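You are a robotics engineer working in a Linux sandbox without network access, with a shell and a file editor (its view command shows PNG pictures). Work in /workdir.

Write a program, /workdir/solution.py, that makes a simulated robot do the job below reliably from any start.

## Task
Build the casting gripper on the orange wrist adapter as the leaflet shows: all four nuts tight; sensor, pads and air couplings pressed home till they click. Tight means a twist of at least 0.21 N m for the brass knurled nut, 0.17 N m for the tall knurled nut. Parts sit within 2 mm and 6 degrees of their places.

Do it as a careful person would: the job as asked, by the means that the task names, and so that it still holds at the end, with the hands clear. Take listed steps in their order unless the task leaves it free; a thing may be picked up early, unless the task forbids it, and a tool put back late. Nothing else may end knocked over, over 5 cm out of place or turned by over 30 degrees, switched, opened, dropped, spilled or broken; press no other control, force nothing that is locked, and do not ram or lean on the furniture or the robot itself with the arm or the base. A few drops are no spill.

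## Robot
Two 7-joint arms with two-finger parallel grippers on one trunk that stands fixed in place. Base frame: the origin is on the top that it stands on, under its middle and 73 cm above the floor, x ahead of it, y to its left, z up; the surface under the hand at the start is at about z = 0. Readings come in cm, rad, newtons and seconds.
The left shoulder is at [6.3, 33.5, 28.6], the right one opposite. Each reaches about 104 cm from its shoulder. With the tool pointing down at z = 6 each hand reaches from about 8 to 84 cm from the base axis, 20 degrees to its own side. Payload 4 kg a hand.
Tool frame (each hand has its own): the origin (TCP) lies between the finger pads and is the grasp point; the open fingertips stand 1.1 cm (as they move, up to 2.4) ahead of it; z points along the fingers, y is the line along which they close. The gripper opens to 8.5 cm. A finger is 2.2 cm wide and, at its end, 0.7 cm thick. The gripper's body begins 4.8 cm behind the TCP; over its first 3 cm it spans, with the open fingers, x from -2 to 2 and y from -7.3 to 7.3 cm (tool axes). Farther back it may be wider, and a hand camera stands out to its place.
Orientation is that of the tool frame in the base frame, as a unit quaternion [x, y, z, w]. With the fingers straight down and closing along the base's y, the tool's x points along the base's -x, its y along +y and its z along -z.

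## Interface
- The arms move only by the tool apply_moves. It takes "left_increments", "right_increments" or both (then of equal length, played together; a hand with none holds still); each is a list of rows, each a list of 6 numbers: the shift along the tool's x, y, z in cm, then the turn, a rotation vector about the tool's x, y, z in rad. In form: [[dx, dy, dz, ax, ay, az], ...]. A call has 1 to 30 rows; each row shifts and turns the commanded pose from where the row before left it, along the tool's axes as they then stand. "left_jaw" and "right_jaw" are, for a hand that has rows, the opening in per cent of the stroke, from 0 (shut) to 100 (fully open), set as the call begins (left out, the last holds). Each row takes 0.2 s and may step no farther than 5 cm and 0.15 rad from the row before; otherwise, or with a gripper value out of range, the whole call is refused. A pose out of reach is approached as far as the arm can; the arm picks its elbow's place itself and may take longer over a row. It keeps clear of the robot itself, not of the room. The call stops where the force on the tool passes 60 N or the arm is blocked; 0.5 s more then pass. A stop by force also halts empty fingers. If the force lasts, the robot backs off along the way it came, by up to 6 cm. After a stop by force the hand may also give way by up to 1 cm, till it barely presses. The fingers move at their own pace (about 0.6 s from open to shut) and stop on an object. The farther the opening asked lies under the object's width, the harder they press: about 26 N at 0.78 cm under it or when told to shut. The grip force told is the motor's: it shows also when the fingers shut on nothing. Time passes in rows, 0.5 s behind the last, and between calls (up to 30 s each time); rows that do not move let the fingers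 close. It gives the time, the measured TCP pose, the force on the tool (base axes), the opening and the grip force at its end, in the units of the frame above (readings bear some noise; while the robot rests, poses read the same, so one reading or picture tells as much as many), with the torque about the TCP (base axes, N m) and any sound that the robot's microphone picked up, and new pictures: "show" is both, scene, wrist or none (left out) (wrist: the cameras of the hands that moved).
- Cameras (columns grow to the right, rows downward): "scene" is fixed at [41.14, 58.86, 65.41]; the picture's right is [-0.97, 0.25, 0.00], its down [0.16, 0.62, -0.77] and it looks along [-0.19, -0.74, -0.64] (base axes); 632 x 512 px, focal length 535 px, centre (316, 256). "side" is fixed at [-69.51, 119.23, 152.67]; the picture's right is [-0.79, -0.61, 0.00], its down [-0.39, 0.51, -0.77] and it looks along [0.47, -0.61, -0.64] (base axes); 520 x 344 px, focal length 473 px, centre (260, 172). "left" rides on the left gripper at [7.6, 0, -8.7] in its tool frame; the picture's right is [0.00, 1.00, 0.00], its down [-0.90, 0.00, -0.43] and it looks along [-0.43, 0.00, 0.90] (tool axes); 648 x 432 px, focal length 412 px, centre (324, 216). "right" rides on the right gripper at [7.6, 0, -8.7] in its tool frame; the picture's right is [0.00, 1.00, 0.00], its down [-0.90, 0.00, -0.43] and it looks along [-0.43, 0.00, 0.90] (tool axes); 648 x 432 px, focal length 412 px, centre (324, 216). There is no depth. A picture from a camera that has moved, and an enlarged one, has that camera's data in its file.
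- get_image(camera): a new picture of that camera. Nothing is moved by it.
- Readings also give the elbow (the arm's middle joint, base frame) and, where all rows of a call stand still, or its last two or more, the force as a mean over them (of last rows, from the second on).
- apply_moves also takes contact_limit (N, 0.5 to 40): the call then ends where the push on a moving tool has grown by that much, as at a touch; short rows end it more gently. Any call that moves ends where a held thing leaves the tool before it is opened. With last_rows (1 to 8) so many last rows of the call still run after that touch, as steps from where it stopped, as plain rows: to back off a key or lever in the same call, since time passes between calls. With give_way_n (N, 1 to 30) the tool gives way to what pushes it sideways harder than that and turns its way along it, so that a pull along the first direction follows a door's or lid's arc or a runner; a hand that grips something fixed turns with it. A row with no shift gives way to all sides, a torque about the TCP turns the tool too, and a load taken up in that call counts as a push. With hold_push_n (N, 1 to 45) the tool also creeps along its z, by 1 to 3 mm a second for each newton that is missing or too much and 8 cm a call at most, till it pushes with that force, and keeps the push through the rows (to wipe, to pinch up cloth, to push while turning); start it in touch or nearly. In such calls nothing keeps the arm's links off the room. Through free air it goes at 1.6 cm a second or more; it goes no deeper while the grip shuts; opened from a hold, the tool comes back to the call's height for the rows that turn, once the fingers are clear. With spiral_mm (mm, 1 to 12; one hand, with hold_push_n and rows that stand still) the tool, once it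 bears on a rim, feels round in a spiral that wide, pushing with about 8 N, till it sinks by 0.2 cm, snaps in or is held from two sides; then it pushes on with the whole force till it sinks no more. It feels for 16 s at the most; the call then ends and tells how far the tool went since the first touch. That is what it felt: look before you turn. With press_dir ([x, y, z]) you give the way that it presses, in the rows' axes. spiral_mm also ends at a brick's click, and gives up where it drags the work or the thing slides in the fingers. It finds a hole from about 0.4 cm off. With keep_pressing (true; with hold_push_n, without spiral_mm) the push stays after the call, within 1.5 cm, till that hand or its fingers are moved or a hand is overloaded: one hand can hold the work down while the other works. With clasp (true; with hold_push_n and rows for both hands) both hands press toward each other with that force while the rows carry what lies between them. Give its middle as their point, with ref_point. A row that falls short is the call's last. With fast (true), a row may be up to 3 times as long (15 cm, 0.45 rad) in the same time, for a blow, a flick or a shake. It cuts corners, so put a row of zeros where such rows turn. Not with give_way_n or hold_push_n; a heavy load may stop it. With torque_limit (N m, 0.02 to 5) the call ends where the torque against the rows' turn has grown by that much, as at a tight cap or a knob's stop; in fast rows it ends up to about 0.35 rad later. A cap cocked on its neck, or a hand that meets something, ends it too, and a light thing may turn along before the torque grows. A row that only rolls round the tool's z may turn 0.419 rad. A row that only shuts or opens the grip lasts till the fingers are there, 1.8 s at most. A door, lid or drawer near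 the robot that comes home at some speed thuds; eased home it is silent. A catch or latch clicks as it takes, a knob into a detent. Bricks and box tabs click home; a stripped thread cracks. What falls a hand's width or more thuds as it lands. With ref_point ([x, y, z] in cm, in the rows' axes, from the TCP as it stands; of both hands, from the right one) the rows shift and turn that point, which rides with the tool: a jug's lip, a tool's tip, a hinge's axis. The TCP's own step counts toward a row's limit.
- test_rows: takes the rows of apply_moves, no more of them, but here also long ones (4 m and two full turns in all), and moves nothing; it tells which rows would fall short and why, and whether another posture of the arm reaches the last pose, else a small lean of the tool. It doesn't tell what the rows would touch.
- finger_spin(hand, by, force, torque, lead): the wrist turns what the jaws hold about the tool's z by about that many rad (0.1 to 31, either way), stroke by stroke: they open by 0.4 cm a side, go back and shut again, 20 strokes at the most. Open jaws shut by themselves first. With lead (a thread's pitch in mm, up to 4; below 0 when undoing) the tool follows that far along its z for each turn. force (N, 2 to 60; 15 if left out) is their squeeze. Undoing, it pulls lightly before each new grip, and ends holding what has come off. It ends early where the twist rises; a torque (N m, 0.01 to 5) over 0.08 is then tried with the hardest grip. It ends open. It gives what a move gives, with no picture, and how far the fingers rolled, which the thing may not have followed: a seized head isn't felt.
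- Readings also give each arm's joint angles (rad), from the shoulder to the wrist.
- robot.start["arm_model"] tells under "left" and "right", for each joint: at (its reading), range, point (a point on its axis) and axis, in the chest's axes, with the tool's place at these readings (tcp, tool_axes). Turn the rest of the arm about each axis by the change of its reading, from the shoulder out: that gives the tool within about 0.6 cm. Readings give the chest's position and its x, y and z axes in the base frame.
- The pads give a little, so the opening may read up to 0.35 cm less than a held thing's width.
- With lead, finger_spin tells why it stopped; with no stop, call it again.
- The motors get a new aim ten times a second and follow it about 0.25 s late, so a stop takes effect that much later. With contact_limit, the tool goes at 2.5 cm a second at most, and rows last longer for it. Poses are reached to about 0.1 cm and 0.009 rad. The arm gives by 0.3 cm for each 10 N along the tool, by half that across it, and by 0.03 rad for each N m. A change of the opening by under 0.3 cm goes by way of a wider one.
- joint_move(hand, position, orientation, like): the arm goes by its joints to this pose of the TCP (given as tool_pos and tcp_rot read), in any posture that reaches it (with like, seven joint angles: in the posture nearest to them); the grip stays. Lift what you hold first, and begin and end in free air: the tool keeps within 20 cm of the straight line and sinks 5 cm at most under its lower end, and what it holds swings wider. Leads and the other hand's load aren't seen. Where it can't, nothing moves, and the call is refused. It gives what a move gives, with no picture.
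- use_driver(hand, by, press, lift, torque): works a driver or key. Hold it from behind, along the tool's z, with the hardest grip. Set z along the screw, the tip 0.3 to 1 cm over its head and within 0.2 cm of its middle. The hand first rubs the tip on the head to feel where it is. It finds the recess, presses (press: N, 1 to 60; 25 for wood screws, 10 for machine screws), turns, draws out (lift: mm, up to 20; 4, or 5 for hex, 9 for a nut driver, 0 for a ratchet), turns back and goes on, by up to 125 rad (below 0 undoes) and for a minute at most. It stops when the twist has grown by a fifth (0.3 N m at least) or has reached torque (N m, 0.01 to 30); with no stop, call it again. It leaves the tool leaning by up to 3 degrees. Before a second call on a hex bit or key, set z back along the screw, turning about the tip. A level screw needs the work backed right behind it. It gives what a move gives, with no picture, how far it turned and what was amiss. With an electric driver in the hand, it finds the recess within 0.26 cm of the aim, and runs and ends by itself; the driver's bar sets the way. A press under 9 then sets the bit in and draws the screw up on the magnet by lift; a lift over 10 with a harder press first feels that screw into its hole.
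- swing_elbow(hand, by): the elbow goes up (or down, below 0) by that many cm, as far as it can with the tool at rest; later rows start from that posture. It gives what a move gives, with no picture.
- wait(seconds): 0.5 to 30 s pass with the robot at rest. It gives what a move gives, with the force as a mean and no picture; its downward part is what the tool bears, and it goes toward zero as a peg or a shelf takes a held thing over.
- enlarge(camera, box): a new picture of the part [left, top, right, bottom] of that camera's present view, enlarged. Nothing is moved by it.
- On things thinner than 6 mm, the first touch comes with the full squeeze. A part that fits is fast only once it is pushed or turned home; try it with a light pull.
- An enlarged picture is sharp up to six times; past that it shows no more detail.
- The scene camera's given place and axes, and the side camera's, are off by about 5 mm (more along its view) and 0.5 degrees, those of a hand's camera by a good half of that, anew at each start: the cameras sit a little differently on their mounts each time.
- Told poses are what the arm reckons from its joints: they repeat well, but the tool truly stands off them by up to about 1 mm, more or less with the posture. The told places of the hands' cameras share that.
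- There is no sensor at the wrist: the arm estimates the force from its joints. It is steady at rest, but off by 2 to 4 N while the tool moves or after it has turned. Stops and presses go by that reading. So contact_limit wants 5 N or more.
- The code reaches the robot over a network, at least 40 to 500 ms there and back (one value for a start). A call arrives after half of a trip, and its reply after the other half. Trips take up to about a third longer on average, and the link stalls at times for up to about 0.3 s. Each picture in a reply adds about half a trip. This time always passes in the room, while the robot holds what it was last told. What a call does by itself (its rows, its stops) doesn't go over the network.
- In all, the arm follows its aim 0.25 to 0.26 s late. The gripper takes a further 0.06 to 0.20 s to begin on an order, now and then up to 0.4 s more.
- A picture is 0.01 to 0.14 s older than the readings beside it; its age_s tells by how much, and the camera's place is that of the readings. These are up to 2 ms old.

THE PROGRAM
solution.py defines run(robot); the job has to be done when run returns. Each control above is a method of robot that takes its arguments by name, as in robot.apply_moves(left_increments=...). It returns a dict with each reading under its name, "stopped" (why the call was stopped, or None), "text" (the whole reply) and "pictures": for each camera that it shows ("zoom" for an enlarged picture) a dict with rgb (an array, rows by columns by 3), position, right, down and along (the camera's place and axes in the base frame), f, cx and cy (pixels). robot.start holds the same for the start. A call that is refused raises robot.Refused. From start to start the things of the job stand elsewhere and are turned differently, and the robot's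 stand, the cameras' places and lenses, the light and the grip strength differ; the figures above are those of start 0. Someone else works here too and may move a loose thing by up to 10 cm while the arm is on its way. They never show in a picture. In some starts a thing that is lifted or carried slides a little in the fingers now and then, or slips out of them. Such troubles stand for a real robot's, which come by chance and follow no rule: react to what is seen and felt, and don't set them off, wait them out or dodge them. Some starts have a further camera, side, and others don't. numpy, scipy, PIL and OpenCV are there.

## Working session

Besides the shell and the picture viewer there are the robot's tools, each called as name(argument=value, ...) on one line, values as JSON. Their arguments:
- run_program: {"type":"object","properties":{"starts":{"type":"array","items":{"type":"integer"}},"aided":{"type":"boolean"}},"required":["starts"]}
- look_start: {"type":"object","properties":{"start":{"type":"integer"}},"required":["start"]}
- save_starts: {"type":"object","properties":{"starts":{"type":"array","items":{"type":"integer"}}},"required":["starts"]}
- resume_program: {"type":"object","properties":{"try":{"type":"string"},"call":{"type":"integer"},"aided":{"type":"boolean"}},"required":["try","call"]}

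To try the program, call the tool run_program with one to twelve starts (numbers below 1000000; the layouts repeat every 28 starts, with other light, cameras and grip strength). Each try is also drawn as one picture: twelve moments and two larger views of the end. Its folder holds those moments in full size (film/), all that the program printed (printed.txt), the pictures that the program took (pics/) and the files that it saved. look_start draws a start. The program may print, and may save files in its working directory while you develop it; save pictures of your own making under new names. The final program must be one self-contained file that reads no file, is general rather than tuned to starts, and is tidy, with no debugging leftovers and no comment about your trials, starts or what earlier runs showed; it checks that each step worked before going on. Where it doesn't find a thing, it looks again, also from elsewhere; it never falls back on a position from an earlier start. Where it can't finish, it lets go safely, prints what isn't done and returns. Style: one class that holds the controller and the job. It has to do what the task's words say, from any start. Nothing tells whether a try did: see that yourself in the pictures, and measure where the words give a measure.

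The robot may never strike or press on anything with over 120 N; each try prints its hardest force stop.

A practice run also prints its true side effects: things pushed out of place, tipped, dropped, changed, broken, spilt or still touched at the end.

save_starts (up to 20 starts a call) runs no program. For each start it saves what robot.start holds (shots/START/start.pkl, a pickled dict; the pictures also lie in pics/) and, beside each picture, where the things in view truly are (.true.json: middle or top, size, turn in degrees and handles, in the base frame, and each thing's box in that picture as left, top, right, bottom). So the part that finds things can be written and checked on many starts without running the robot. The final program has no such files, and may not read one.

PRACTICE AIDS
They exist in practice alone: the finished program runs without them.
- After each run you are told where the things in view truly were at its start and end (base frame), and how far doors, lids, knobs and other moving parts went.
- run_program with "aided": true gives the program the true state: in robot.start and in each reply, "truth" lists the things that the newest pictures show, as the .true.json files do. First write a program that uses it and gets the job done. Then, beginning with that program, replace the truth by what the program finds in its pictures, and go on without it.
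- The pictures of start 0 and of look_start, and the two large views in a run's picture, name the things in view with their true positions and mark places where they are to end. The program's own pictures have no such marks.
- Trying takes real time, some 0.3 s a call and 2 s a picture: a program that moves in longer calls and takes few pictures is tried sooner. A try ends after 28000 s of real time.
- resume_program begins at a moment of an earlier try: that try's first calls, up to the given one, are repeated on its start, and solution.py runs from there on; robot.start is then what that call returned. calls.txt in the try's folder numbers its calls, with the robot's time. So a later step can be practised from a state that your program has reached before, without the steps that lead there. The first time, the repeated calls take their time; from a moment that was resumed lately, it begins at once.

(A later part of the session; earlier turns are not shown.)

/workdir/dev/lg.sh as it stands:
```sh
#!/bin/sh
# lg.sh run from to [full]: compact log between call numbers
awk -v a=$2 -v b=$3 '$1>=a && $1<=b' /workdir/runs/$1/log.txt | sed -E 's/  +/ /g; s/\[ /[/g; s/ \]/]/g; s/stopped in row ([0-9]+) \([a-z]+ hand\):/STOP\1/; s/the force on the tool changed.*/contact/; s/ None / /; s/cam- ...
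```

run_program(starts=[108,107,113,88,98,103,87,109], aided=true)

```text
start 108: the program ran to its end; ended at 1608 s after 600 calls; force stops 0; side effects: none; picture: runs/017_start108/film.png
truly, at the start (base frame, cm): centring ring middle [14.2, 28.0, 0.6], turned -123.0 degrees; gripper body middle [17.8, -2.9, 3.2], turned -88.0 degrees; gripper finger middle [9.9, -16.6, 2.2], turned 105.0 degrees; gripper finger middle [19.3, -42.2, 2.2], turned -115.0 degrees; part sensor middle [11.4, -7.3, 1.4], turned -95.0 degrees; blue air coupling middle [6.4, 25.2, 1.7], turned 161.0 degrees; red air coupling middle [25.9, 35.8, 1.7], turned 157.0 degrees; brass knurled nut middle [11.2, -2.8, 1.0], turned 96.0 degrees; brass knurled nut middle [44.9, -32.7, 1.0], turned -51.0 degrees; tall knurled nut middle [25.5, -9.9, 2.7], turned 164.0 degrees; tall knurled nut middle [35.4, -20.1, 1.9], turned -96.0 degrees; nylon finger pad middle [39.5, 12.3, 1.1], turned -64.0 degrees; nylon finger pad middle [25.6, 6.9, 1.1], turned -166.0 degrees; leaflet middle [54.5, 0.5, 13.3], turned -96.0 degrees; parts board middle [28.0, -28.1, 0.8], turned -93.0 degrees; parts board middle [28.8, 22.5, 0.8], turned -90.0 degrees
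truly, at the end (base frame, cm): centring ring middle [30.8, -2.9, 5.2], turned -80.0 degrees; gripper body middle [30.8, -2.9, 8.4], turned -90.0 degrees; gripper finger middle [30.8, 1.7, 11.6], turned 90.0 degrees; gripper finger middle [30.8, -7.6, 11.6], turned -89.0 degrees; part sensor middle [30.8, -2.9, 9.0], turned 85.0 degrees; blue air coupling middle [25.2, 0.2, 5.9], turned -78.0 degrees; red air coupling middle [25.2, -6.2, 5.9], turned 22.0 degrees; brass knurled nut middle [30.8, -14.8, 6.9], turned -102.0 degrees; brass knurled nut middle [30.8, 8.8, 6.9], turned -20.0 degrees; tall knurled nut middle [30.8, -9.3, 12.2], turned -179.0 degrees; tall knurled nut middle [30.8, 3.5, 12.2], turned 17.0 degrees; nylon finger pad middle [30.8, -0.3, 13.9], turned -49.0 degrees; nylon finger pad middle [30.8, -5.6, 13.9], turned -76.0 degrees; knurled pump nut middle [32.3, 47.5, 2.8], turned 90.0 degrees; knurled pump nut middle [26.3, 47.5, 2.8], turned 90.0 degrees; pump rotor middle [38.8, 49.0, 3.7], turned 90.0 degrees
Setback: the pad needs another grip.
Setback: the right hand did not get hold of the blue coupling.
Setback: the red coupling is no longer where it was.
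The gripper is built.
t 1608 calls 600 cpu 195

start 107: the program ran to its end; ended at 1032 s after 533 calls; force stops 0; side effects: pressed on the robot itself with the arm or base; picture: runs/017_start107/film.png
truly, at the start (base frame, cm): centring ring middle [41.5, -25.1, 2.1], turned -139.0 degrees; gripper body middle [23.2, -52.4, 3.2], turned -89.0 degrees; gripper finger middle [18.8, -70.2, 2.2], turned 151.0 degrees; gripper finger middle [30.4, -71.7, 3.7], turned -155.0 degrees; part sensor middle [30.5, -18.9, 1.9], turned -166.0 degrees; blue air coupling middle [53.4, -27.9, 1.7], turned -76.0 degrees; red air coupling middle [41.0, -38.6, 1.7], turned 80.0 degrees; brass knurled nut middle [25.0, -89.4, 1.0], turned 3.0 degrees; brass knurled nut middle [25.3, -77.1, 2.5], turned 69.0 degrees; tall knurled nut middle [46.3, -68.6, 1.0], turned 114.0 degrees; tall knurled nut middle [48.4, -81.1, 1.9], turned 65.0 degrees; nylon finger pad middle [18.0, -40.1, 1.1], turned -14.0 degrees; nylon finger pad middle [17.1, -53.5, 1.1], turned -128.0 degrees; pump rotor middle [43.8, -1.0, 3.7], turned 90.0 degrees; knurled pump nut middle [37.3, -2.5, 2.8], turned 90.0 degrees; pump liner middle [43.8, 7.0, 2.4], turned 90.0 degrees
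truly, at the end (base frame, cm): centring ring middle [35.8, -53.0, 5.2], turned 176.0 degrees; gripper body middle [26.8, -35.0, 3.8], turned -136.0 degrees; gripper finger middle [18.8, -70.2, 2.2], turned 151.0 degrees; gripper finger middle [35.6, -77.7, 3.7], turned 156.0 degrees; part sensor middle [31.0, -19.1, 1.4], turned -153.0 degrees; blue air coupling middle [53.4, -27.9, 1.7], turned -76.0 degrees; red air coupling middle [41.0, -38.6, 1.7], turned 80.0 degrees; brass knurled nut middle [25.0, -89.4, 1.0], turned 3.0 degrees; brass knurled nut middle [25.3, -77.1, 2.5], turned 69.0 degrees; tall knurled nut middle [12.7, -60.0, 1.9], turned 111.0 degrees; tall knurled nut middle [48.4, -81.1, 1.9], turned 65.0 degrees; nylon finger pad middle [18.0, -40.1, 1.1], turned -14.0 degrees; nylon finger pad middle [17.1, -53.5, 1.1], turned -128.0 degrees; pump liner middle [43.8, 7.0, 2.4], turned 90.0 degrees; valve spring middle [23.8, 3.5, 2.9], turned 90.0 degrees; parts board middle [33.8, 3.0, 0.8], turned -90.0 degrees
Setback: the tall nut needs another grip.
Setback: the right hand met something on its way.
Setback: the right arm was stopped on its way: stopped in row 4 (right hand): the arm was blocked (forearm on the other arm); the commanded pose is now the measured one.
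Setback: the right arm was stopped on its way: stopped in row 3 (right hand): the arm was blocked (forearm on the other arm); the commanded pose is now the measured one.
Setback: the right hand met something on its way.
Setback: the body is no longer where it was.
Setback: the body slipped out of the right hand.
Setback: the body is nowhere to be seen.
Setback: the body is nowhere to be seen.
Setback: the body is nowhere to be seen.
Giving up: the setbacks do not end.
Not fitted: body, brass nut, brass nut, sensor, finger, finger, tall nut, tall nut, pad, pad, blue coupling, red coupling.
t 1032 calls 533 cpu 234

start 113: the program ran to its end; ended at 540 s after 309 calls; force stops 0; side effects: none; picture: runs/017_start113/film.png
truly, at the start (base frame, cm): centring ring middle [23.2, 2.0, 2.1], turned -171.0 degrees; gripper body middle [22.8, -28.0, 3.2], turned -90.0 degrees; gripper finger middle [50.3, -56.9, 2.2], turned 89.0 degrees; gripper finger middle [19.9, -58.4, 3.2], turned -18.0 degrees; part sensor middle [14.7, -18.5, 1.4], turned -78.0 degrees; blue air coupling middle [47.5, -20.0, 1.7], turned 77.0 degrees; red air coupling middle [34.5, 6.0, 2.1], turned 151.0 degrees; brass knurled nut middle [35.2, -63.3, 1.0], turned -168.0 degrees; brass knurled nut middle [26.5, -65.9, 1.0], turned -3.0 degrees; tall knurled nut middle [27.7, -39.5, 1.0], turned -35.0 degrees; tall knurled nut middle [37.1, -43.8, 1.9], turned 15.0 degrees; nylon finger pad middle [15.4, -5.6, 1.1], turned -167.0 degrees; nylon finger pad middle [50.9, -3.9, 1.1], turned -95.0 degrees; parts board middle [33.8, -53.5, 0.8], turned -90.0 degrees; leaflet middle [62.0, -22.2, 13.3], turned -93.0 degrees; parts board middle [32.4, -1.9, 0.8], turned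 -106.0 degrees
truly, at the end (base frame, cm): centring ring middle [35.8, -28.0, 5.5], turned -134.0 degrees; gripper body middle [35.9, -27.9, 8.9], turned 90.0 degrees; gripper finger middle [50.3, -56.9, 2.2], turned 89.0 degrees; gripper finger middle [19.9, -58.4, 3.2], turned -18.0 degrees; part sensor middle [14.7, -18.5, 1.4], turned -78.0 degrees; blue air coupling middle [47.5, -20.0, 1.7], turned 77.0 degrees; red air coupling middle [35.3, 9.3, 0.9], turned 164.0 degrees; brass knurled nut middle [35.2, -63.3, 1.0], turned -168.0 degrees; brass knurled nut middle [26.5, -65.9, 1.0], turned -3.0 degrees; tall knurled nut middle [45.9, -40.8, 1.9], turned 143.0 degrees; tall knurled nut middle [37.1, -43.8, 1.9], turned 15.0 degrees; nylon finger pad middle [15.4, -5.6, 1.1], turned -167.0 degrees; nylon finger pad middle [50.9, -3.9, 1.1], turned -95.0 degrees; valve piston middle [23.8, 33.5, 3.6], turned 90.0 degrees; valve spring middle [23.8, 28.5, 2.9], turned 90.0 degrees; parts board middle [33.8, -53.5, 0.8], turned -90.0 degrees
Setback: the body is no longer where it was.
Setback: the body is not fast in its place.
Setback: the body caught on something.
Setback: the body is not fast in its place.
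Setback: the body caught on something.
Setback: the body is not fast in its place.
Giving up: the setbacks do not end.
Not fitted: body, brass nut, brass nut, sensor, finger, finger, tall nut, tall nut, pad, pad, blue coupling, red coupling.
t 540 calls 309 cpu 60

start 88: the program ran to its end; ended at 219 s after 103 calls; force stops 0; side effects: none; picture: runs/017_start88/film.png
truly, at the start (base frame, cm): centring ring middle [20.9, 23.9, 0.6], turned 65.0 degrees; gripper body middle [17.8, 7.0, 3.2], turned -90.0 degrees; gripper finger middle [22.9, -31.8, 2.2], turned -90.0 degrees; gripper finger middle [42.7, -1.1, 1.2], turned 63.0 degrees; part sensor middle [30.5, 23.2, 1.4], turned 64.0 degrees; blue air coupling middle [6.7, 20.8, 1.7], turned -169.0 degrees; red air coupling middle [43.9, 45.7, 1.7], turned -130.0 degrees; brass knurled nut middle [7.9, 10.0, 1.0], turned -15.0 degrees; brass knurled nut middle [21.4, -12.4, 2.5], turned 60.0 degrees; tall knurled nut middle [12.0, -18.6, 1.9], turned -48.0 degrees; tall knurled nut middle [39.6, -7.1, 1.9], turned -64.0 degrees; nylon finger pad middle [13.6, 24.1, 1.1], turned -62.0 degrees; nylon finger pad middle [12.5, 8.6, 1.1], turned -13.0 degrees; leaflet middle [53.6, 3.0, 13.3], turned -90.0 degrees; knurled pump nut middle [32.3, 57.5, 2.8], turned 90.0 degrees; pump rotor middle [38.8, 59.0, 3.7], turned 90.0 degrees
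truly, at the end (base frame, cm): centring ring middle [20.9, 23.9, 0.6], turned 65.0 degrees; gripper body middle [17.8, 7.0, 3.2], turned -90.0 degrees; gripper finger middle [22.9, -31.8, 2.2], turned -90.0 degrees; gripper finger middle [43.6, -32.3, 1.2], turned -113.0 degrees; part sensor middle [30.5, 23.2, 1.4], turned 64.0 degrees; blue air coupling middle [6.7, 20.8, 1.7], turned -169.0 degrees; red air coupling middle [43.9, 45.7, 1.7], turned -130.0 degrees; brass knurled nut middle [7.9, 10.0, 1.0], turned -15.0 degrees; brass knurled nut middle [21.4, -12.4, 2.5], turned 60.0 degrees; tall knurled nut middle [12.0, -18.6, 1.9], turned -48.0 degrees; tall knurled nut middle [39.6, -7.1, 1.9], turned -64.0 degrees; nylon finger pad middle [13.6, 24.1, 1.1], turned -62.0 degrees; nylon finger pad middle [12.5, 8.6, 1.1], turned -13.0 degrees; parts board middle [26.9, 35.1, 0.8], turned -91.0 degrees
Setback: the right hand finds no way to [21. 24. 10.].
Setback: joint_move was refused: it found no way there; nothing moved.
Setback: joint_move was refused: it found no way there; nothing moved.
Setback: joint_move was refused: it found no way there; nothing moved.
Giving up: the setbacks do not end.
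Setback: the right arm was stopped on its way: stopped in row 6 (right hand): the arm was blocked (hand on the other arm); the commanded pose is now the measured one.
Setback: the right arm was stopped on its way: stopped in row 6 (right hand): the arm was blocked (hand on the other arm); the commanded pose is now the measured one.
Setback: the right arm was stopped on its way: stopped in row 9 (right hand): the arm was blocked (hand on the other arm); the commanded pose is now the measured one.
Not fitted: ring, body, brass nut, brass nut, sensor, finger, finger, tall nut, tall nut, pad, pad, blue coupling, red coupling.
t 219 calls 100 cpu 55

start 98: the program ran to its end; ended at 1471 s after 524 calls; force stops 0; side effects: none; picture: runs/017_start98/film.png
truly, at the start (base frame, cm): centring ring middle [13.4, -4.7, 0.6], turned 33.0 degrees; gripper body middle [20.6, -21.9, 3.2], turned -87.0 degrees; gripper finger middle [44.4, -11.3, 1.8], turned -173.0 degrees; gripper finger middle [32.9, -45.0, 3.7], turned -48.0 degrees; part sensor middle [13.1, 17.9, 1.4], turned 58.0 degrees; blue air coupling middle [8.6, 3.0, 1.7], turned 102.0 degrees; red air coupling middle [11.0, -18.6, 1.7], turned -4.0 degrees; brass knurled nut middle [18.2, -42.1, 1.3], turned -86.0 degrees; brass knurled nut middle [37.0, -52.5, 2.5], turned 173.0 degrees; tall knurled nut middle [13.9, -28.9, 1.9], turned -18.0 degrees; tall knurled nut middle [14.3, -41.1, 1.9], turned -52.0 degrees; nylon finger pad middle [40.8, 18.1, 1.1], turned -11.0 degrees; nylon finger pad middle [47.4, 13.5, 1.1], turned -129.0 degrees; parts board middle [33.6, -46.8, 0.8], turned -81.0 degrees; leaflet middle [59.1, -15.7, 13.3], turned -90.0 degrees; parts board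 middle [34.7, 5.3, 0.8], turned -94.0 degrees
truly, at the end (base frame, cm): centring ring middle [35.8, -18.0, 5.2], turned 48.0 degrees; gripper body middle [35.8, -18.1, 8.4], turned -90.0 degrees; gripper finger middle [35.8, -22.7, 11.6], turned -90.0 degrees; gripper finger middle [35.8, -13.4, 11.6], turned 90.0 degrees; part sensor middle [35.8, -18.1, 9.0], turned -48.0 degrees; blue air coupling middle [30.2, -14.8, 5.9], turned 58.0 degrees; red air coupling middle [30.2, -21.2, 5.9], turned -20.0 degrees; brass knurled nut middle [35.8, -29.8, 6.9], turned 72.0 degrees; brass knurled nut middle [35.8, -6.2, 6.9], turned -64.0 degrees; tall knurled nut middle [35.8, -11.7, 12.2], turned 32.0 degrees; tall knurled nut middle [35.8, -24.5, 12.2], turned 175.0 degrees; nylon finger pad middle [35.8, -20.7, 13.9], turned -104.0 degrees; nylon finger pad middle [35.8, -15.4, 13.9], turned -115.0 degrees; knurled pump nut middle [37.3, 32.5, 2.8], turned 90.0 degrees; knurled pump nut middle [31.3, 32.5, 2.8], turned 90.0 degrees; knurled valve cap middle [23.8, 33.0, 2.8], turned 90.0 degrees
Setback: the finger is not fast in its place.
Setback: the right hand did not get hold of the pad.
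Setback: the right hand did not get hold of the pad.
The gripper is built.
t 1470 calls 524 cpu 78

start 103: the program ran to its end; ended at 411 s after 182 calls; force stops 0; side effects: gr nut1 is still touched; picture: runs/017_start103/film.png
truly, at the start (base frame, cm): centring ring middle [39.7, -11.1, 0.6], turned -74.0 degrees; gripper body middle [10.4, -52.4, 3.2], turned -127.0 degrees; gripper finger middle [32.4, -85.5, 2.2], turned -120.0 degrees; gripper finger middle [28.1, -62.1, 2.2], turned 87.0 degrees; part sensor middle [44.6, -36.1, 1.4], turned -111.0 degrees; blue air coupling middle [19.5, -34.1, 1.7], turned 13.0 degrees; red air coupling middle [9.0, -25.6, 1.7], turned 67.0 degrees; brass knurled nut middle [43.7, -58.0, 1.0], turned -64.0 degrees; brass knurled nut middle [19.4, -70.2, 1.3], turned 92.0 degrees; tall knurled nut middle [47.3, -74.8, 1.0], turned -173.0 degrees; tall knurled nut middle [7.5, -79.3, 1.0], turned -79.0 degrees; nylon finger pad middle [19.5, -22.6, 1.1], turned 152.0 degrees; nylon finger pad middle [40.5, -33.8, 1.1], turned 31.0 degrees; leaflet middle [59.9, -57.3, 13.3], turned -90.0 degrees; parts board middle [33.8, -73.5, 0.8], turned -90.0 degrees; pump rotor middle [43.8, 4.0, 3.7], turned 90.0 degrees
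truly, at the end (base frame, cm): gripper body middle [35.7, -48.1, 8.4], turned 90.0 degrees; gripper finger middle [32.4, -85.5, 2.2], turned -120.0 degrees; gripper finger middle [28.1, -62.1, 2.2], turned 87.0 degrees; part sensor middle [44.6, -36.1, 1.4], turned -111.0 degrees; blue air coupling middle [19.5, -34.1, 1.7], turned 13.0 degrees; red air coupling middle [9.0, -25.6, 1.7], turned 67.0 degrees; brass knurled nut middle [35.8, -36.2, 6.9], turned 27.0 degrees; brass knurled nut middle [13.4, -64.6, 34.3], turned -93.0 degrees; tall knurled nut middle [47.3, -74.8, 1.0], turned -173.0 degrees; tall knurled nut middle [7.5, -79.3, 1.0], turned -79.0 degrees; nylon finger pad middle [19.5, -22.6, 1.1], turned 152.0 degrees; nylon finger pad middle [40.5, -33.8, 1.1], turned 31.0 degrees; parts board middle [33.8, -22.5, 0.8], turned -90.0 degrees; knurled pump nut middle [37.3, 2.5, 2.8], turned 90.0 degrees; pump rotor middle [43.8, 4.0, 3.7], turned 90.0 degrees; leaflet middle [59.9, -57.3, 13.3], turned -90.0 degrees
Setback: the right arm was stopped on its way: stopped in row 4 (right hand): the arm was blocked (upper arm on something outside); the commanded pose is now the measured one.
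Setback: joint_move was refused: it found no way there; nothing moved.
Setback: joint_move was refused: it found no way there; nothing moved.
Setback: joint_move was refused: it found no way there; nothing moved.
Giving up: the setbacks do not end.
Setback: joint_move was refused: it found no way there; nothing moved.
Setback: joint_move was refused: it found no way there; nothing moved.
Setback: joint_move was refused: it found no way there; nothing moved.
The hands could not be taken clear.
Not fitted: brass nut, sensor, finger, finger, tall nut, tall nut, pad, pad, blue coupling, red coupling.
t 410 calls 176 cpu 67

start 87: the program ran to its end; ended at 1459 s after 608 calls; force stops 0; side effects: none; picture: runs/017_start87/film.png
truly, at the start (base frame, cm): centring ring middle [29.4, -2.9, 0.6], turned -70.0 degrees; gripper body middle [18.8, -21.1, 3.2], turned 88.0 degrees; gripper finger middle [26.4, -21.5, 2.7], turned -61.0 degrees; gripper finger middle [25.7, -40.8, 3.7], turned 58.0 degrees; part sensor middle [23.3, -1.7, 1.4], turned 152.0 degrees; blue air coupling middle [54.5, 1.8, 1.7], turned -137.0 degrees; red air coupling middle [11.2, -12.9, 1.7], turned -133.0 degrees; brass knurled nut middle [36.7, -55.3, 1.0], turned -19.0 degrees; brass knurled nut middle [44.0, -31.2, 1.0], turned -52.0 degrees; tall knurled nut middle [40.2, -23.0, 2.7], turned 119.0 degrees; tall knurled nut middle [14.6, -42.8, 1.9], turned 78.0 degrees; nylon finger pad middle [29.7, -8.3, 1.1], turned -57.0 degrees; nylon finger pad middle [31.8, 16.9, 2.6], turned 136.0 degrees; leaflet middle [58.5, -26.7, 13.3], turned -89.0 degrees; parts board middle [33.8, -43.5, 0.8], turned -90.0 degrees; parts board middle [32.2, 11.6, 0.8],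 turned -100.0 degrees
truly, at the end (base frame, cm): centring ring middle [35.8, -18.0, 5.2], turned 12.0 degrees; gripper body middle [18.8, -21.1, 3.2], turned 88.0 degrees; gripper finger middle [48.9, 5.0, 2.2], turned -119.0 degrees; gripper finger middle [25.7, -40.8, 3.7], turned 58.0 degrees; part sensor middle [23.3, -1.7, 1.4], turned 152.0 degrees; blue air coupling middle [54.5, 1.8, 1.7], turned -137.0 degrees; red air coupling middle [11.2, -12.9, 1.7], turned -133.0 degrees; brass knurled nut middle [36.7, -55.3, 1.0], turned -19.0 degrees; brass knurled nut middle [44.0, -31.2, 1.0], turned -52.0 degrees; tall knurled nut middle [48.9, 23.0, 1.9], turned 82.0 degrees; tall knurled nut middle [14.6, -42.8, 1.9], turned 78.0 degrees; nylon finger pad middle [42.8, -4.0, 1.1], turned -172.0 degrees; nylon finger pad middle [31.8, 16.9, 2.6], turned 136.0 degrees; valve piston middle [23.8, 43.5, 3.6], turned 90.0 degrees; valve spring middle [23.8, 38.5, 2.9], turned 90.0 degrees; knurled valve cap middle [23.8, 33.0, 2.8], turned 90.0 degrees
Setback: the ring is not fast in its place.
Setback: the right hand did not get hold of the ring.
Setback: the ring is no longer where it was.
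Setback: the left hand did not get hold of the ring.
Giving up: the setbacks do not end.
Not fitted: ring, body, brass nut, brass nut, sensor, finger, finger, tall nut, tall nut, pad, pad, blue coupling, red coupling.
t 1459 calls 608 cpu 461

start 109: the program ran to its end; ended at 1219 s after 523 calls; force stops 0; side effects: none; picture: runs/017_start109/film.png
truly, at the start (base frame, cm): centring ring middle [35.3, 41.1, 2.1], turned -6.0 degrees; gripper body middle [14.8, 6.7, 3.2], turned -95.0 degrees; gripper finger middle [34.1, -9.0, 3.7], turned -8.0 degrees; gripper finger middle [43.6, -23.7, 1.8], turned -89.0 degrees; part sensor middle [7.6, 23.4, 1.4], turned 112.0 degrees; blue air coupling middle [47.9, 29.5, 1.7], turned -111.0 degrees; red air coupling middle [38.5, 19.2, 1.7], turned -85.0 degrees; brass knurled nut middle [12.9, -14.7, 1.0], turned 16.0 degrees; brass knurled nut middle [39.9, -2.2, 1.0], turned -86.0 degrees; tall knurled nut middle [23.1, -4.5, 1.9], turned 113.0 degrees; tall knurled nut middle [39.0, -14.7, 3.4], turned 168.0 degrees; nylon finger pad middle [22.6, 43.0, 1.2], turned 20.0 degrees; nylon finger pad middle [35.6, 0.4, 1.9], turned 177.0 degrees; leaflet middle [55.3, -2.4, 13.3], turned -92.0 degrees; parts board middle [29.2, -16.4, 0.8], turned -88.0 degrees; pump rotor middle [38.8, 59.0, 3.7], turned 90.0 degrees
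truly, at the end (base frame, cm): centring ring middle [30.8, 7.0, 5.5], turned -31.0 degrees; gripper body middle [13.2, 0.7, 2.0], turned 116.0 degrees; gripper finger middle [38.2, -32.8, 2.2], turned 0.0 degrees; gripper finger middle [43.6, -23.7, 1.8], turned -89.0 degrees; part sensor middle [7.6, 23.4, 1.4], turned 112.0 degrees; blue air coupling middle [47.9, 29.5, 1.7], turned -111.0 degrees; red air coupling middle [38.5, 19.2, 1.7], turned -85.0 degrees; brass knurled nut middle [12.9, -14.7, 1.0], turned 16.0 degrees; brass knurled nut middle [39.9, -2.2, 1.0], turned -86.0 degrees; tall knurled nut middle [23.1, -4.5, 1.9], turned 113.0 degrees; tall knurled nut middle [39.0, -14.7, 3.4], turned 168.0 degrees; nylon finger pad middle [22.6, 43.0, 1.2], turned 20.0 degrees; nylon finger pad middle [43.8, 24.1, 1.1], turned 2.0 degrees; parts board middle [29.2, -16.4, 0.8], turned -88.0 degrees; parts board middle [27.4, 32.8, 0.8], turned -80.0 degrees; knurled pump nut middle [26.3, 57.5, 2.8], turned 90.0 degrees
Setback: the body is not fast in its place.
Setback: the body caught on something.
Setback: the body slipped out of the left hand.
Setback: the body is nowhere to be seen.
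Setback: the body is nowhere to be seen.
Setback: the body is nowhere to be seen.
Giving up: the setbacks do not end.
Not fitted: body, brass nut, brass nut, sensor, finger, finger, tall nut, tall nut, pad, pad, blue coupling, red coupling.
t 1219 calls 523 cpu 228
```

```bash
cd /workdir; for s in 113 109 87; do r=017_start$s; a=$(grep -m1 "> insert .* step0:ring" runs/$r/log.txt | awk '{print $1}'); echo == $s; dev/lg.sh $r $a $((a+45)) | grep -v -E "^ ?[0-9]+ [0-9.]+ play . [0-9]+ at" | cut -c1-170 | awk '/advance step1|recover/{print; exit} {print}'; done
```

```text
== 113
 87 186.0 play r 9 {cl'20'} at [23.24 2.03 12.07] F [0 1 0] w 2.43 
 89 189.1 look r v034 
 89 189.1 in hand change [-0. -0. -0.] [0.01 -0.12 0.] agree [16.6 26.4] est-true [0.04 0.04 0.] tilt 0.4 true 0 yaw 44.8 true -125.0
 90 192.4 play r 9 {cl'15'} at [35.92 -27.98 8.62] F [0 -1 -1] w 2.43 
 91 193.2 play r 1 {cl'15'} at [35.77 -28.05 8.59] F [0 -1 0] w 2.43 
 92 194.0 play r 1 {cl'15'} at [35.9 -27.89 8.63] F [0 0 0] w 2.43 
 93 194.7 play r 1 {cl'15'} at [35.82 -28.07 8.55] F [0 0 -1] w 2.43 
 93 194.7 off [-0.02 -0.08 0.97]
 94 196.0 play r 7 {cl'6'} at [35.82 -28.08 8.2] F [-1 0 1] w 2.43 STOP4 contact
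 94 196.0 off [-0.02 -0.09 0.62]
 95 197.7 play r 5 {cl'12'} at [35.89 -28. 7.91] F [-1 0 2] w 2.43 STOP5 contact
 95 197.7 off [0.05 -0.01 0.33]
 95 197.7 > feel_for_seat right
 118 224.1 < feel_for_seat caught 
 118 224.1 off [0.03 -0.09 0.33]
 119 225.4 play r 4 {cl'22'} at [35.9 -28.08 7.86] F [-3 0 19] w 2.43 
 119 225.4 off [0.07 -0.08 0.28]
 122 228.2 look r v035 
 124 231.9 look r v036 
 124 231.9 seen-seat True est-true [0.09 0.24 -0.28] tilt 0.0 true 16 yaw 45.0 true -123.0 [0. 0. 0.]
 124 231.9 > advance step1:body
== 109
 105 269.4 play l 9 {cl'20'} at [35.5 41.11 11.98] F [1 2 -2] w 2.44 
 107 271.9 look l v040 
 107 271.9 in hand change [0. 0.06 -0.01] [-0.02 -0.97 0.] agree [15.3 26.] est-true [-0.01 -0.06 -0.02] tilt 1.0 true 1 yaw -29.7 true -35.0
 108 275.3 play l 9 {cl'15'} at [30.97 6.9 8.6] F [0 1 1] w 2.44 
 109 276.4 play l 1 {cl'15'} at [30.72 6.86 8.5] F [0 0 -2] w 2.44 
 110 277.6 play l 1 {cl'15'} at [30.84 6.9 8.65] F [1 0 -1] w 2.44 
 111 278.7 play l 1 {cl'15'} at [30.73 6.92 8.51] F [0 1 -1] w 2.44 
 111 278.7 off [-0.06 -0. 0.94]
 112 280.8 play l 7 {cl'6'} at [30.73 6.93 7.98] F [0 -1 0] w 2.44 STOP6 contact
 112 280.8 off [-0.06 0.01 0.41]
 113 282.8 play l 4 {cl'12'} at [30.73 6.91 7.84] F [-1 -2 1] w 2.44 STOP4 contact
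 113 282.8 off [-0.06 -0.01 0.27]
 116 285.9 look l v041 
 118 290.5 look l v042 
 118 290.5 seen-seat True est-true [-0.05 -0.07 -0.28] tilt 0.0 true 15 yaw -29.6 true -30.0 [0. 0. 0.]
 118 290.5 > advance step1:body
== 87
 105 239.7 play r 9 {cl'20'} at [29.27 -2.81 10.4] F [0 -4 1] w 2.48 
 107 242.0 look r v036 
 107 242.0 in hand change [-0. -0.02 0.] [-0.19 -0.03 0.] agree [13.8 28.4] est-true [0.02 0.06 -0.06] tilt 0.5 true 0 yaw 59.8 true -10.0
 108 244.7 play r 9 {cl'15'} at [35.52 -18.07 8.52] F [1 0 -1] w 2.48 
 109 245.5 play r 1 {cl'15'} at [35.89 -18.08 8.69] F [-1 -1 -1] w 2.48 
 110 246.3 play r 1 {cl'15'} at [35.76 -18.17 8.52] F [0 0 -1] w 2.48 
 111 247.3 play r 1 {cl'15'} at [35.81 -18.12 8.64] F [1 0 0] w 2.48 
 111 247.3 off [0.01 -0.02 1.06]
 112 249.1 play r 8 {cl'6'} at [35.85 -18.08 8.09] F [0 0 0] w 2.48 STOP6 contact
 112 249.1 off [0.04 0.01 0.51]
 113 250.8 play r 5 {cl'12'} at [35.85 -18.16 7.88] F [-1 0 2] w 2.48 STOP5 contact
 113 250.8 off [0.04 -0.07 0.3]
 116 253.2 look r v037 
 119 261.5 look l v038 
 122 267.8 look r v039 
 122 267.8 seen-seat False est-true [0.01 0.01 0.] tilt 0.0 true 15 yaw 59.8 true -8.0 [0.01 -0.02 0.28]
 122 267.8 ! advance the ring is not fast in its place
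 122 267.8 > recover
```

```bash
cd /workdir; f(){ dev/lg.sh $1 $2 $3 full | grep -v -E "seat motion|> plan_for|> take |off \[" | sed -E 's/ \[[-0-9 ]*\] F/ F/; s/the commanded pose.*//; s/; cp is.*//; s/ Tz [-0-9.]*//' | cut -c1-200; }; a=$(grep -m1 "no way" runs/017_start88/log.txt | awk '{print $1}'); f 017_start88 $((a-8)) $((a+12)) | head -50
```

```text
 74 143.3 look r v032 
 74 143.3 in hand change [-0.78 -0.01 0.16] [0.11 -22.76 -0.66] agree [14.9 25.1] est-true [-1.13 -0.01 0.26] tilt 67.2 true 106 yaw -89.4 true -90.0
 75 146.6 play r 14 {cl'12'} at [37.32 -30.99 7.16] err [0. 0.02 3.2] F [-1 -1 -3] w 1.8 q [-0.3 0.4 -0.5 2.5 -1.3 -0.3 1.2] 
 76 149.1 play r 33 {cl'5'} at [37.28 -31.04 6.48] err [0. 0. 0.] F [-1 0 0] w 1.8 q [-0.7 0.8 -1.2 2.5 -1.4 -0.8 1.3] STOP10 the arm was blocked (upper arm on something outside)
 77 150.7 play r 27 {cl'5'} at [37.77 -31.4 6.73] err [0. 0. 0.] F [0 1 -2] w 1.8 q [-0.7 0.8 -1.2 2.5 -1.4 -0.9 1.3] STOP5 the arm was blocked (upper arm on something outside)
 78 151.7 play r 1 3.20 at [37.75 -31.01 6.74] err [-0.02 0.39 0.01] F [0 0 -2] w 3.2 q [-0.7 0.8 -1.2 2.5 -1.4 -0.9 1.3] 
 79 152.6 play r 4 at [37.33 -30.56 7.] err [0. 0. 0.] F [0 0 -2] w 3.2 q [-0.7 0.8 -1.3 2.5 -1.4 -0.9 1.3] STOP2 the arm was blocked
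 79 152.6 < clear_adapter False cpu 3
 79 152.6 > clear_adapter
 79 152.6 < clear_adapter True cpu 1
 79 152.6 > advance step0:ring
 79 152.6 < plan_for plan(right ring@[20.85 23.98 0.63] T0 s27.3 c14 g0.62 tool [20.85 23.98 2.99]/[180. 75.] open 3.9 place None) 
 79 152.6 > make_way left [..]
 80 156.8 play l 13 at [22.44 44.29 38.49] err [-0.03 -0.01 -0.09] F [-3 -2 -3] w 8.52 q [-0. -0.3 0.4 1.8 0.1 1.6 -1.4] 
 81 161.3 play r 19 3.88 at [21.18 24.01 10.78] err [0.33 0.03 0.29] F [0 -1 0] w 3.88 q [0.8 1.2 -1.3 1.2 -2. -1.5 2.5] 
 81 161.3 > make_way left [..]
 82 162.2 play l 1 at [22.46 44.3 38.49] err [-0.01 0. -0.09] F [-3 -1 -2] w 8.52 q [-0. -0.3 0.4 1.8 0.1 1.6 -1.4] 
 82 162.2 ! take the right hand finds no way to [21. 24. 10.]
 82 162.2 ! advance the right hand finds no way to [21. 24. 10.]
 82 162.2 > recover
 82 162.2 > advance step0:ring
 82 162.2 < plan_for plan(right ring@[20.85 23.98 0.63] T0 s27.3 c12 g0.62 tool [20.85 23.98 2.99]/[180. -135.] open 3.9 place None) 
 82 162.2 > make_way left [..]
 83 164.4 play l 3 at [25.15 38.88 38.56] err [0.08 -0.04 -0.02] F [-3 -2 -2] w 8.52 q [0.1 -0.3 0.2 1.8 0.1 1.6 -1.3] 
 83 164.4 > set_posture right
 84 167.4 play r 6 at [21.13 23.98 35.87] err [-0.05 -0.02 -0.13] F [0 0 0] w 3.88 q [1. 0.9 -1.3 0.6 -2.1 -2. 2.8] 
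 84 167.4 ! set_posture joint_move was refused: it found no way there; nothing moved
 84 167.4 ! take joint_move was refused: it found no way there; nothing moved
 84 167.4 ! advance joint_move was refused: it found no way there; nothing moved
 84 167.4 > recover
 84 167.4 > advance step0:ring
 84 167.4 < plan_for plan(right ring@[20.85 23.98 0.63] T0 s27.3 c13 g0.62 tool [20.85 23.98 2.99]/[180. 75.] open 3.9 place None) 
 84 167.4 > make_way left [..]
 85 174.4 play l 22 at [35.99 33.04 31.54] err [0.03 0.03 -0.04] F [-4 -2 -2] w 8.52 q [1. -0.1 1. 1.9 0. 1.3 -1.2] 
 85 174.4 > set_posture right
 86 176.6 play r 1 at [21.07 23.9 36.] err [-0.06 -0.08 -0.] F [1 -1 0] w 3.88 q [1. 0.9 -1.3 0.6 -2.1 -2. 2.8] 
 86 176.6 ! set_posture joint_move was refused: it found no way there; nothing moved
 86 176.6 ! take joint_move was refused: it found no way there; nothing moved
 86 176.6 ! advance joint_move was refused: it found no way there; nothing moved
 86 176.6 > recover
 86 176.6 > advance step0:ring
 86 176.6 < plan_for plan(right ring@[20.85 23.98 0.63] T0 s27.3 c13 g0.62 tool [20.85 23.98 2.99]/[180. 75.] open 3.9 place None) 
 86 176.6 > make_way left [..]
 87 179.4 play l 9 at [36.07 33.03 31.55] err [0.11 0.02 -0.03] F [-5 -2 -1] w 8.52 q [1. -0.1 1. 1.9 0. 1.3 -0.] 
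 87 179.4 > set_posture right
 88 180.8 play r 1 at [20.94 23.81 35.97] err [-0.09 -0.11 -0.03] F [1 0 0] w 3.88 q [1. 0.9 -1.3 0.6 -2.1 -2. 2.8] 
 88 180.8 ! set_posture joint_move was refused: it found no way there; nothing moved
 88 180.8 ! take joint_move was refused: it found no way there; nothing moved
 88 180.8 ! advance joint_move was refused: it found no way there; nothing moved
 88 180.8 > stand_clear
```

```bash
cd /workdir; f(){ dev/lg.sh $1 $2 $3 full | grep -v -E "seat motion|> plan_for|> take |off \[" | sed -E 's/ \[[-0-9 ]*\] F/ F/; s/the commanded pose.*//; s/; cp is.*//; s/ Tz [-0-9.]*//' | cut -c1-200; }; a=$(grep -m1 "blocked" runs/017_start103/log.txt | awk '{print $1}'); f 017_start103 $((a-9)) $((a+4)) | head -24; echo;  a=$(grep -m1 "met something" runs/017_start107/log.txt | awk '{print $1}'); f 017_start107 $((a-9)) $((a+12)) | grep -v -E "! (put_|rec|adv)" | head -48
```

```text
 160 375.2 play l 15 8.50 at [35.64 -29.61 16.25] err [-0.17 -0.06 -0.01] F [1 0 1] w 8.5 q [1.1 0.7 0.2 1.6 -1.5 0.6 -1.3] 
 161 375.2 look l v048 
 161 375.2 seen-seat True est-true [0.01 -0.01 -0.03] tilt 0.0 true 0 yaw 120.0 true 27.0 [0. 0. 0.]
 161 375.2 > advance step3:brass nut
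 161 375.2 < plan_for plan(right brass nut@[19.39 -70.27 1.33] T88 s10.5 c20 g0.51 tool [18.27 -70.32 3.01]/[155.8 -177.8] open 3.9 place [18.76 -58.13 0.09]/[7.4 60.]) 
 162 379.4 play r 14 3.94 at [15.08 -70.42 10.4] err [0.18 0.02 -0.11] F [1 2 -1] w 3.98 q [0.7 -0.8 2.1 2.1 0.4 0.6 -1.9] 
 163 379.4 look r v049 
 163 379.4 moved [0.04,0.05] brass nut@[19.41 -70.27 1.33] T90 s6.2 est-true [0.01 -0.07 0.03] tilt 90.3 true 90 yaw 1.7 true 92.0
 164 381.3 play r 1 at [14.61 -70.52 10.47] err [0.1 0.06 0.01] F [1 1 -1] w 3.98 q [0.7 -0.8 2.1 2.1 0.4 0.7 -1.8] 
 165 385.3 play r 2 {cl'9'} at [18.4 -70.37 2.92] err [0.18 -0.03 -0.04] F [-1 0 2] w 3.98 q [0.9 -0.9 2.3 2.1 0.4 0.4 -1.9] 
 166 386.3 play r 1 0 at [18.39 -70.34 2.89] err [0.17 0. -0.07] F [-1 0 1] w 2.61 q [0.9 -0.9 2.3 2.1 0.4 0.4 -1.9] 
 167 389.9 play r 9 {cl'20'} at [18.33 -70.32 10.37] err [0.11 0.02 -0.09] F [-2 2 -2] w 2.61 q [0.8 -0.8 2.1 2.1 0.3 0.6 -1.9] 
 167 389.9 > put_down right [18.76 -58.13 0.09]/[7.4 60.]
 169 398.5 play r 35 at [15.99 -61.32 11.4] err [0. 0. 0.] F [-3 0 1] w 2.61 q [0.9 -1.5 1.5 1.8 0.8 1.7 1.1] STOP4 the arm was blocked (upper arm on something outside)
 170 400.3 play r 6 at [13.82 -65.28 16.35] err [-0.06 -0.03 -0.] F [-4 -2 1] w 2.61 q [1. -1.1 1.6 1.8 0.8 1.6 0.5] 
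 170 400.3 ! put_down the right arm was stopped on its way: STOP4 the arm was blocked (upper arm on something outside); 
 170 400.3 ! advance the right arm was stopped on its way: STOP4 the arm was blocked (upper arm on something outside); 
 170 400.3 > recover
 170 400.3 > put_aside right
 170 400.3 > put_down right [12.89 -69.91 0.09]/[7.4 -120.]
 170 400.3 > set_posture right
 171 402.7 play r 5 at [13.78 -65.25 36.07] err [-0.04 0.03 0.07] F [-2 -1 3] w 2.61 q [0.9 -0.8 1.5 1.4 0.5 2. 0.7] 
 171 402.7 ! set_posture joint_move was refused: it found no way there; nothing moved
 171 402.7 ! put_down joint_move was refused: it found no way there; nothing moved

 118 238.7 play l 1 0 at [23.16 -45.91 3.37] err [0.06 0.03 0.24] F [-1 0 0] w 4.4 q [1.3 1.2 -0.1 0.8 -0.1 0.7 0.3] 
 119 242.3 play l 9 {cl'20'} at [23.16 -45.88 10.82] err [0.06 0.06 0.19] F [0 0 -5] w 4.4 q [1.3 1.1 -0.1 0.8 -0.1 0.8 0.3] 
 119 242.3 > put_down left [12.78 -21. 0.01]/[0. -0.]
 119 242.3 > make_way right [..]
 120 243.6 play r 3 at [13.16 -51.6 38.62] err [-0.08 0.05 0.04] F [-4 3 -2] w 8.52 q [-1.3 -0.3 -0.1 1.8 -0. 1.6 1.3] 
 121 248.9 play l 23 at [12.88 -14.49 10.94] err [0.1 -0.02 0.07] F [3 -3 -4] w 4.4 q [1.2 0.5 -0.2 2.2 -0. 0. 0.2] 
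 122 248.9 look l v046 
 122 248.9 in hand change [-0.96 0.02 2.43] [0.32 -21.63 0.03] agree [27.9 77.6] est-true [-0.03 -0.1 0.15] tilt 21.2 true 23 yaw 0.2 true -90.0
 123 252.8 play l 14 {cl'12'} at [12.82 -13.84 4.17] err [-0. -0.12 0.08] F [0 0 -3] w 4.4 q [1.1 0.9 -0.3 2.5 0.1 -1. 0.3] 
 124 255.3 play l 11 {cl'5'} at [12.77 -13.84 3.31] err [-0.05 -0.12 -0.] F [-1 0 -1] w 4.4 q [1.1 0.9 -0.3 2.5 0.1 -1.1 0.3] STOP10 contact
 125 256.3 play l 1 5.80 at [12.78 -13.85 3.32] err [-0.04 -0.13 0.01] F [0 0 0] w 5.88 q [1.1 0.9 -0.3 2.5 0.1 -1.1 0.3] 
 126 257.3 play l 5 at [12.76 -12.66 4.41] err [-0.12 -7.21 -6.4] F [0 -1 0] w 5.88 q [0.9 1. -0.5 2.5 -0. -1.1 0.6] 
 126 257.3 > advance step1:body
 126 257.3 < plan_for plan(right body@[12.78 -21. 3.21] T0 s53.8 c22 g0.67 tool [12.78 -20.34 3.21]/[151.4 90.] open 5.8 place None) 
 126 257.3 > make_way left [..]
 127 264.1 play r 14 5.80 at [14.03 -15.79 11.07] err [1.25 0.45 0.36] F [36 0 14] w 5.84 q [0.6 0.6 -0.9 2.2 0.5 1.1 -0.4] 
 127 264.1 ! take the right hand met something on its way
 127 264.1 > recover
 128 265.3 play l 8 at [11.26 -10.33 2.67] err [-1.68 -13.15 -15.64] F [-41 -3 -17] w 5.88 q [0.9 1.1 -0.8 2.6 -0.4 -1.2 0.9] 
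 128 265.3 > advance step1:body
 128 265.3 < plan_for plan(right body@[12.78 -21. 3.21] T0 s53.8 c19 g0.67 tool [12.78 -20.34 3.21]/[151.4 90.] open 5.8 place None) 
 128 265.3 > make_way left [..]
 129 270.0 play r 11 5.80 at [17.02 -19.3 15.39] err [0. 0. 0.] F [-3 3 1] w 5.84 q [0.6 0.6 -0.9 2.1 0.5 1.3 -0.2] STOP4 the arm was blocked (forearm on the other arm)
 130 271.1 play r 3 at [14.06 -16.01 11.3] err [0.03 -0.22 0.23] F [1 -12 8] w 5.84 q [0.6 0.6 -0.9 2.2 0.5 1. -0.4] 
 130 271.1 ! take the right arm was stopped on its way: STOP4 the arm was blocked (forearm on the other arm); 
 130 271.1 > recover
 131 271.9 play l 8 at [12.42 -12.62 5.33] err [-0.58 -23.71 -20.48] F [-3 13 -8] w 5.88 q [0.9 1.1 -0.8 2.6 -0.3 -1.3 0.9] 
 131 271.9 > advance step1:body
 131 271.9 < plan_for plan(right body@[12.78 -21. 3.21] T0 s53.8 c19 g0.67 tool [12.78 -20.34 3.21]/[151.4 90.] open 5.8 place None) 
 131 271.9 > make_way left [..]
 132 276.1 play r 2 5.80 at [13.38 -16.12 10.97] err [0.6 0.12 0.26] F [12 -8 7] w 5.84 q [0.7 0.6 -0.9 2.2 0.5 1.1 -0.4] 
 132 276.1 > make_way left [..]
 133 280.6 play r 4 5.80 at [13.91 -16.73 12.53] err [0. 0. 0.] F [-1 0 0] w 5.84 q [0.7 0.6 -0.9 2.2 0.5 1.1 -0.4] STOP3 the arm was blocked (forearm on the other arm)
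 134 281.8 play r 2 at [13.38 -16.16 11.26] err [0. -0.04 0.29] F [0 -7 11] w 5.84 q [0.6 0.6 -0.9 2.3 0.5 1. -0.4] 
 134 281.8 ! take the right arm was stopped on its way: STOP3 the arm was blocked (forearm on the other arm); 
 134 281.8 > recover
 135 282.8 play l 8 at [11.85 -12.85 5.73] err [-1.22 -32.21 -27.58] F [-2 9 -12] w 5.88 q [1. 1.1 -0.8 2.6 -0.4 -1.5 0.8] 
 135 282.8 > advance step1:body
 135 282.8 < plan_for plan(right body@[12.78 -21. 3.21] T0 s53.8 c19 g0.67 tool [12.78 -20.34 3.21]/[151.4 90.] open 5.8 place None) 
 135 282.8 > make_way left [..]
 136 289.3 play r 2 5.80 at [12.63 -16.26 11.19] err [-0.15 -0.02 0.48] F [68 13 24] w 5.84 q [1.4 0.4 0.1 2.3 0.1 0.9 0.2] 
 136 289.3 ! take the right hand met something on its way
 136 289.3 > recover
 137 293.8 play l 8 at [15.18 -2.44 12.19] err [2.05 -30.07 -28.62] F [1 1 2] w 5.88 q [1.5 1. -0.9 2.4 -1.6 -1.7 0.8] 
 137 293.8 > advance step1:body
 137 293.8 < plan_for plan(right body@[12.78 -21. 3.21] T0 s53.8 c19 g0.67 tool [12.78 -20.34 3.21]/[151.4 90.] open 5.8 place None) 
 137 293.8 > make_way left [..]
 138 301.7 play r 18 5.80 at [12.44 -19.56 11.81] err [-0.34 -3.32 1.1] F [-4 2 -2] w 5.84 q [1.1 0.4 0.1 2.3 -0.1 0.9 0.5] 
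```

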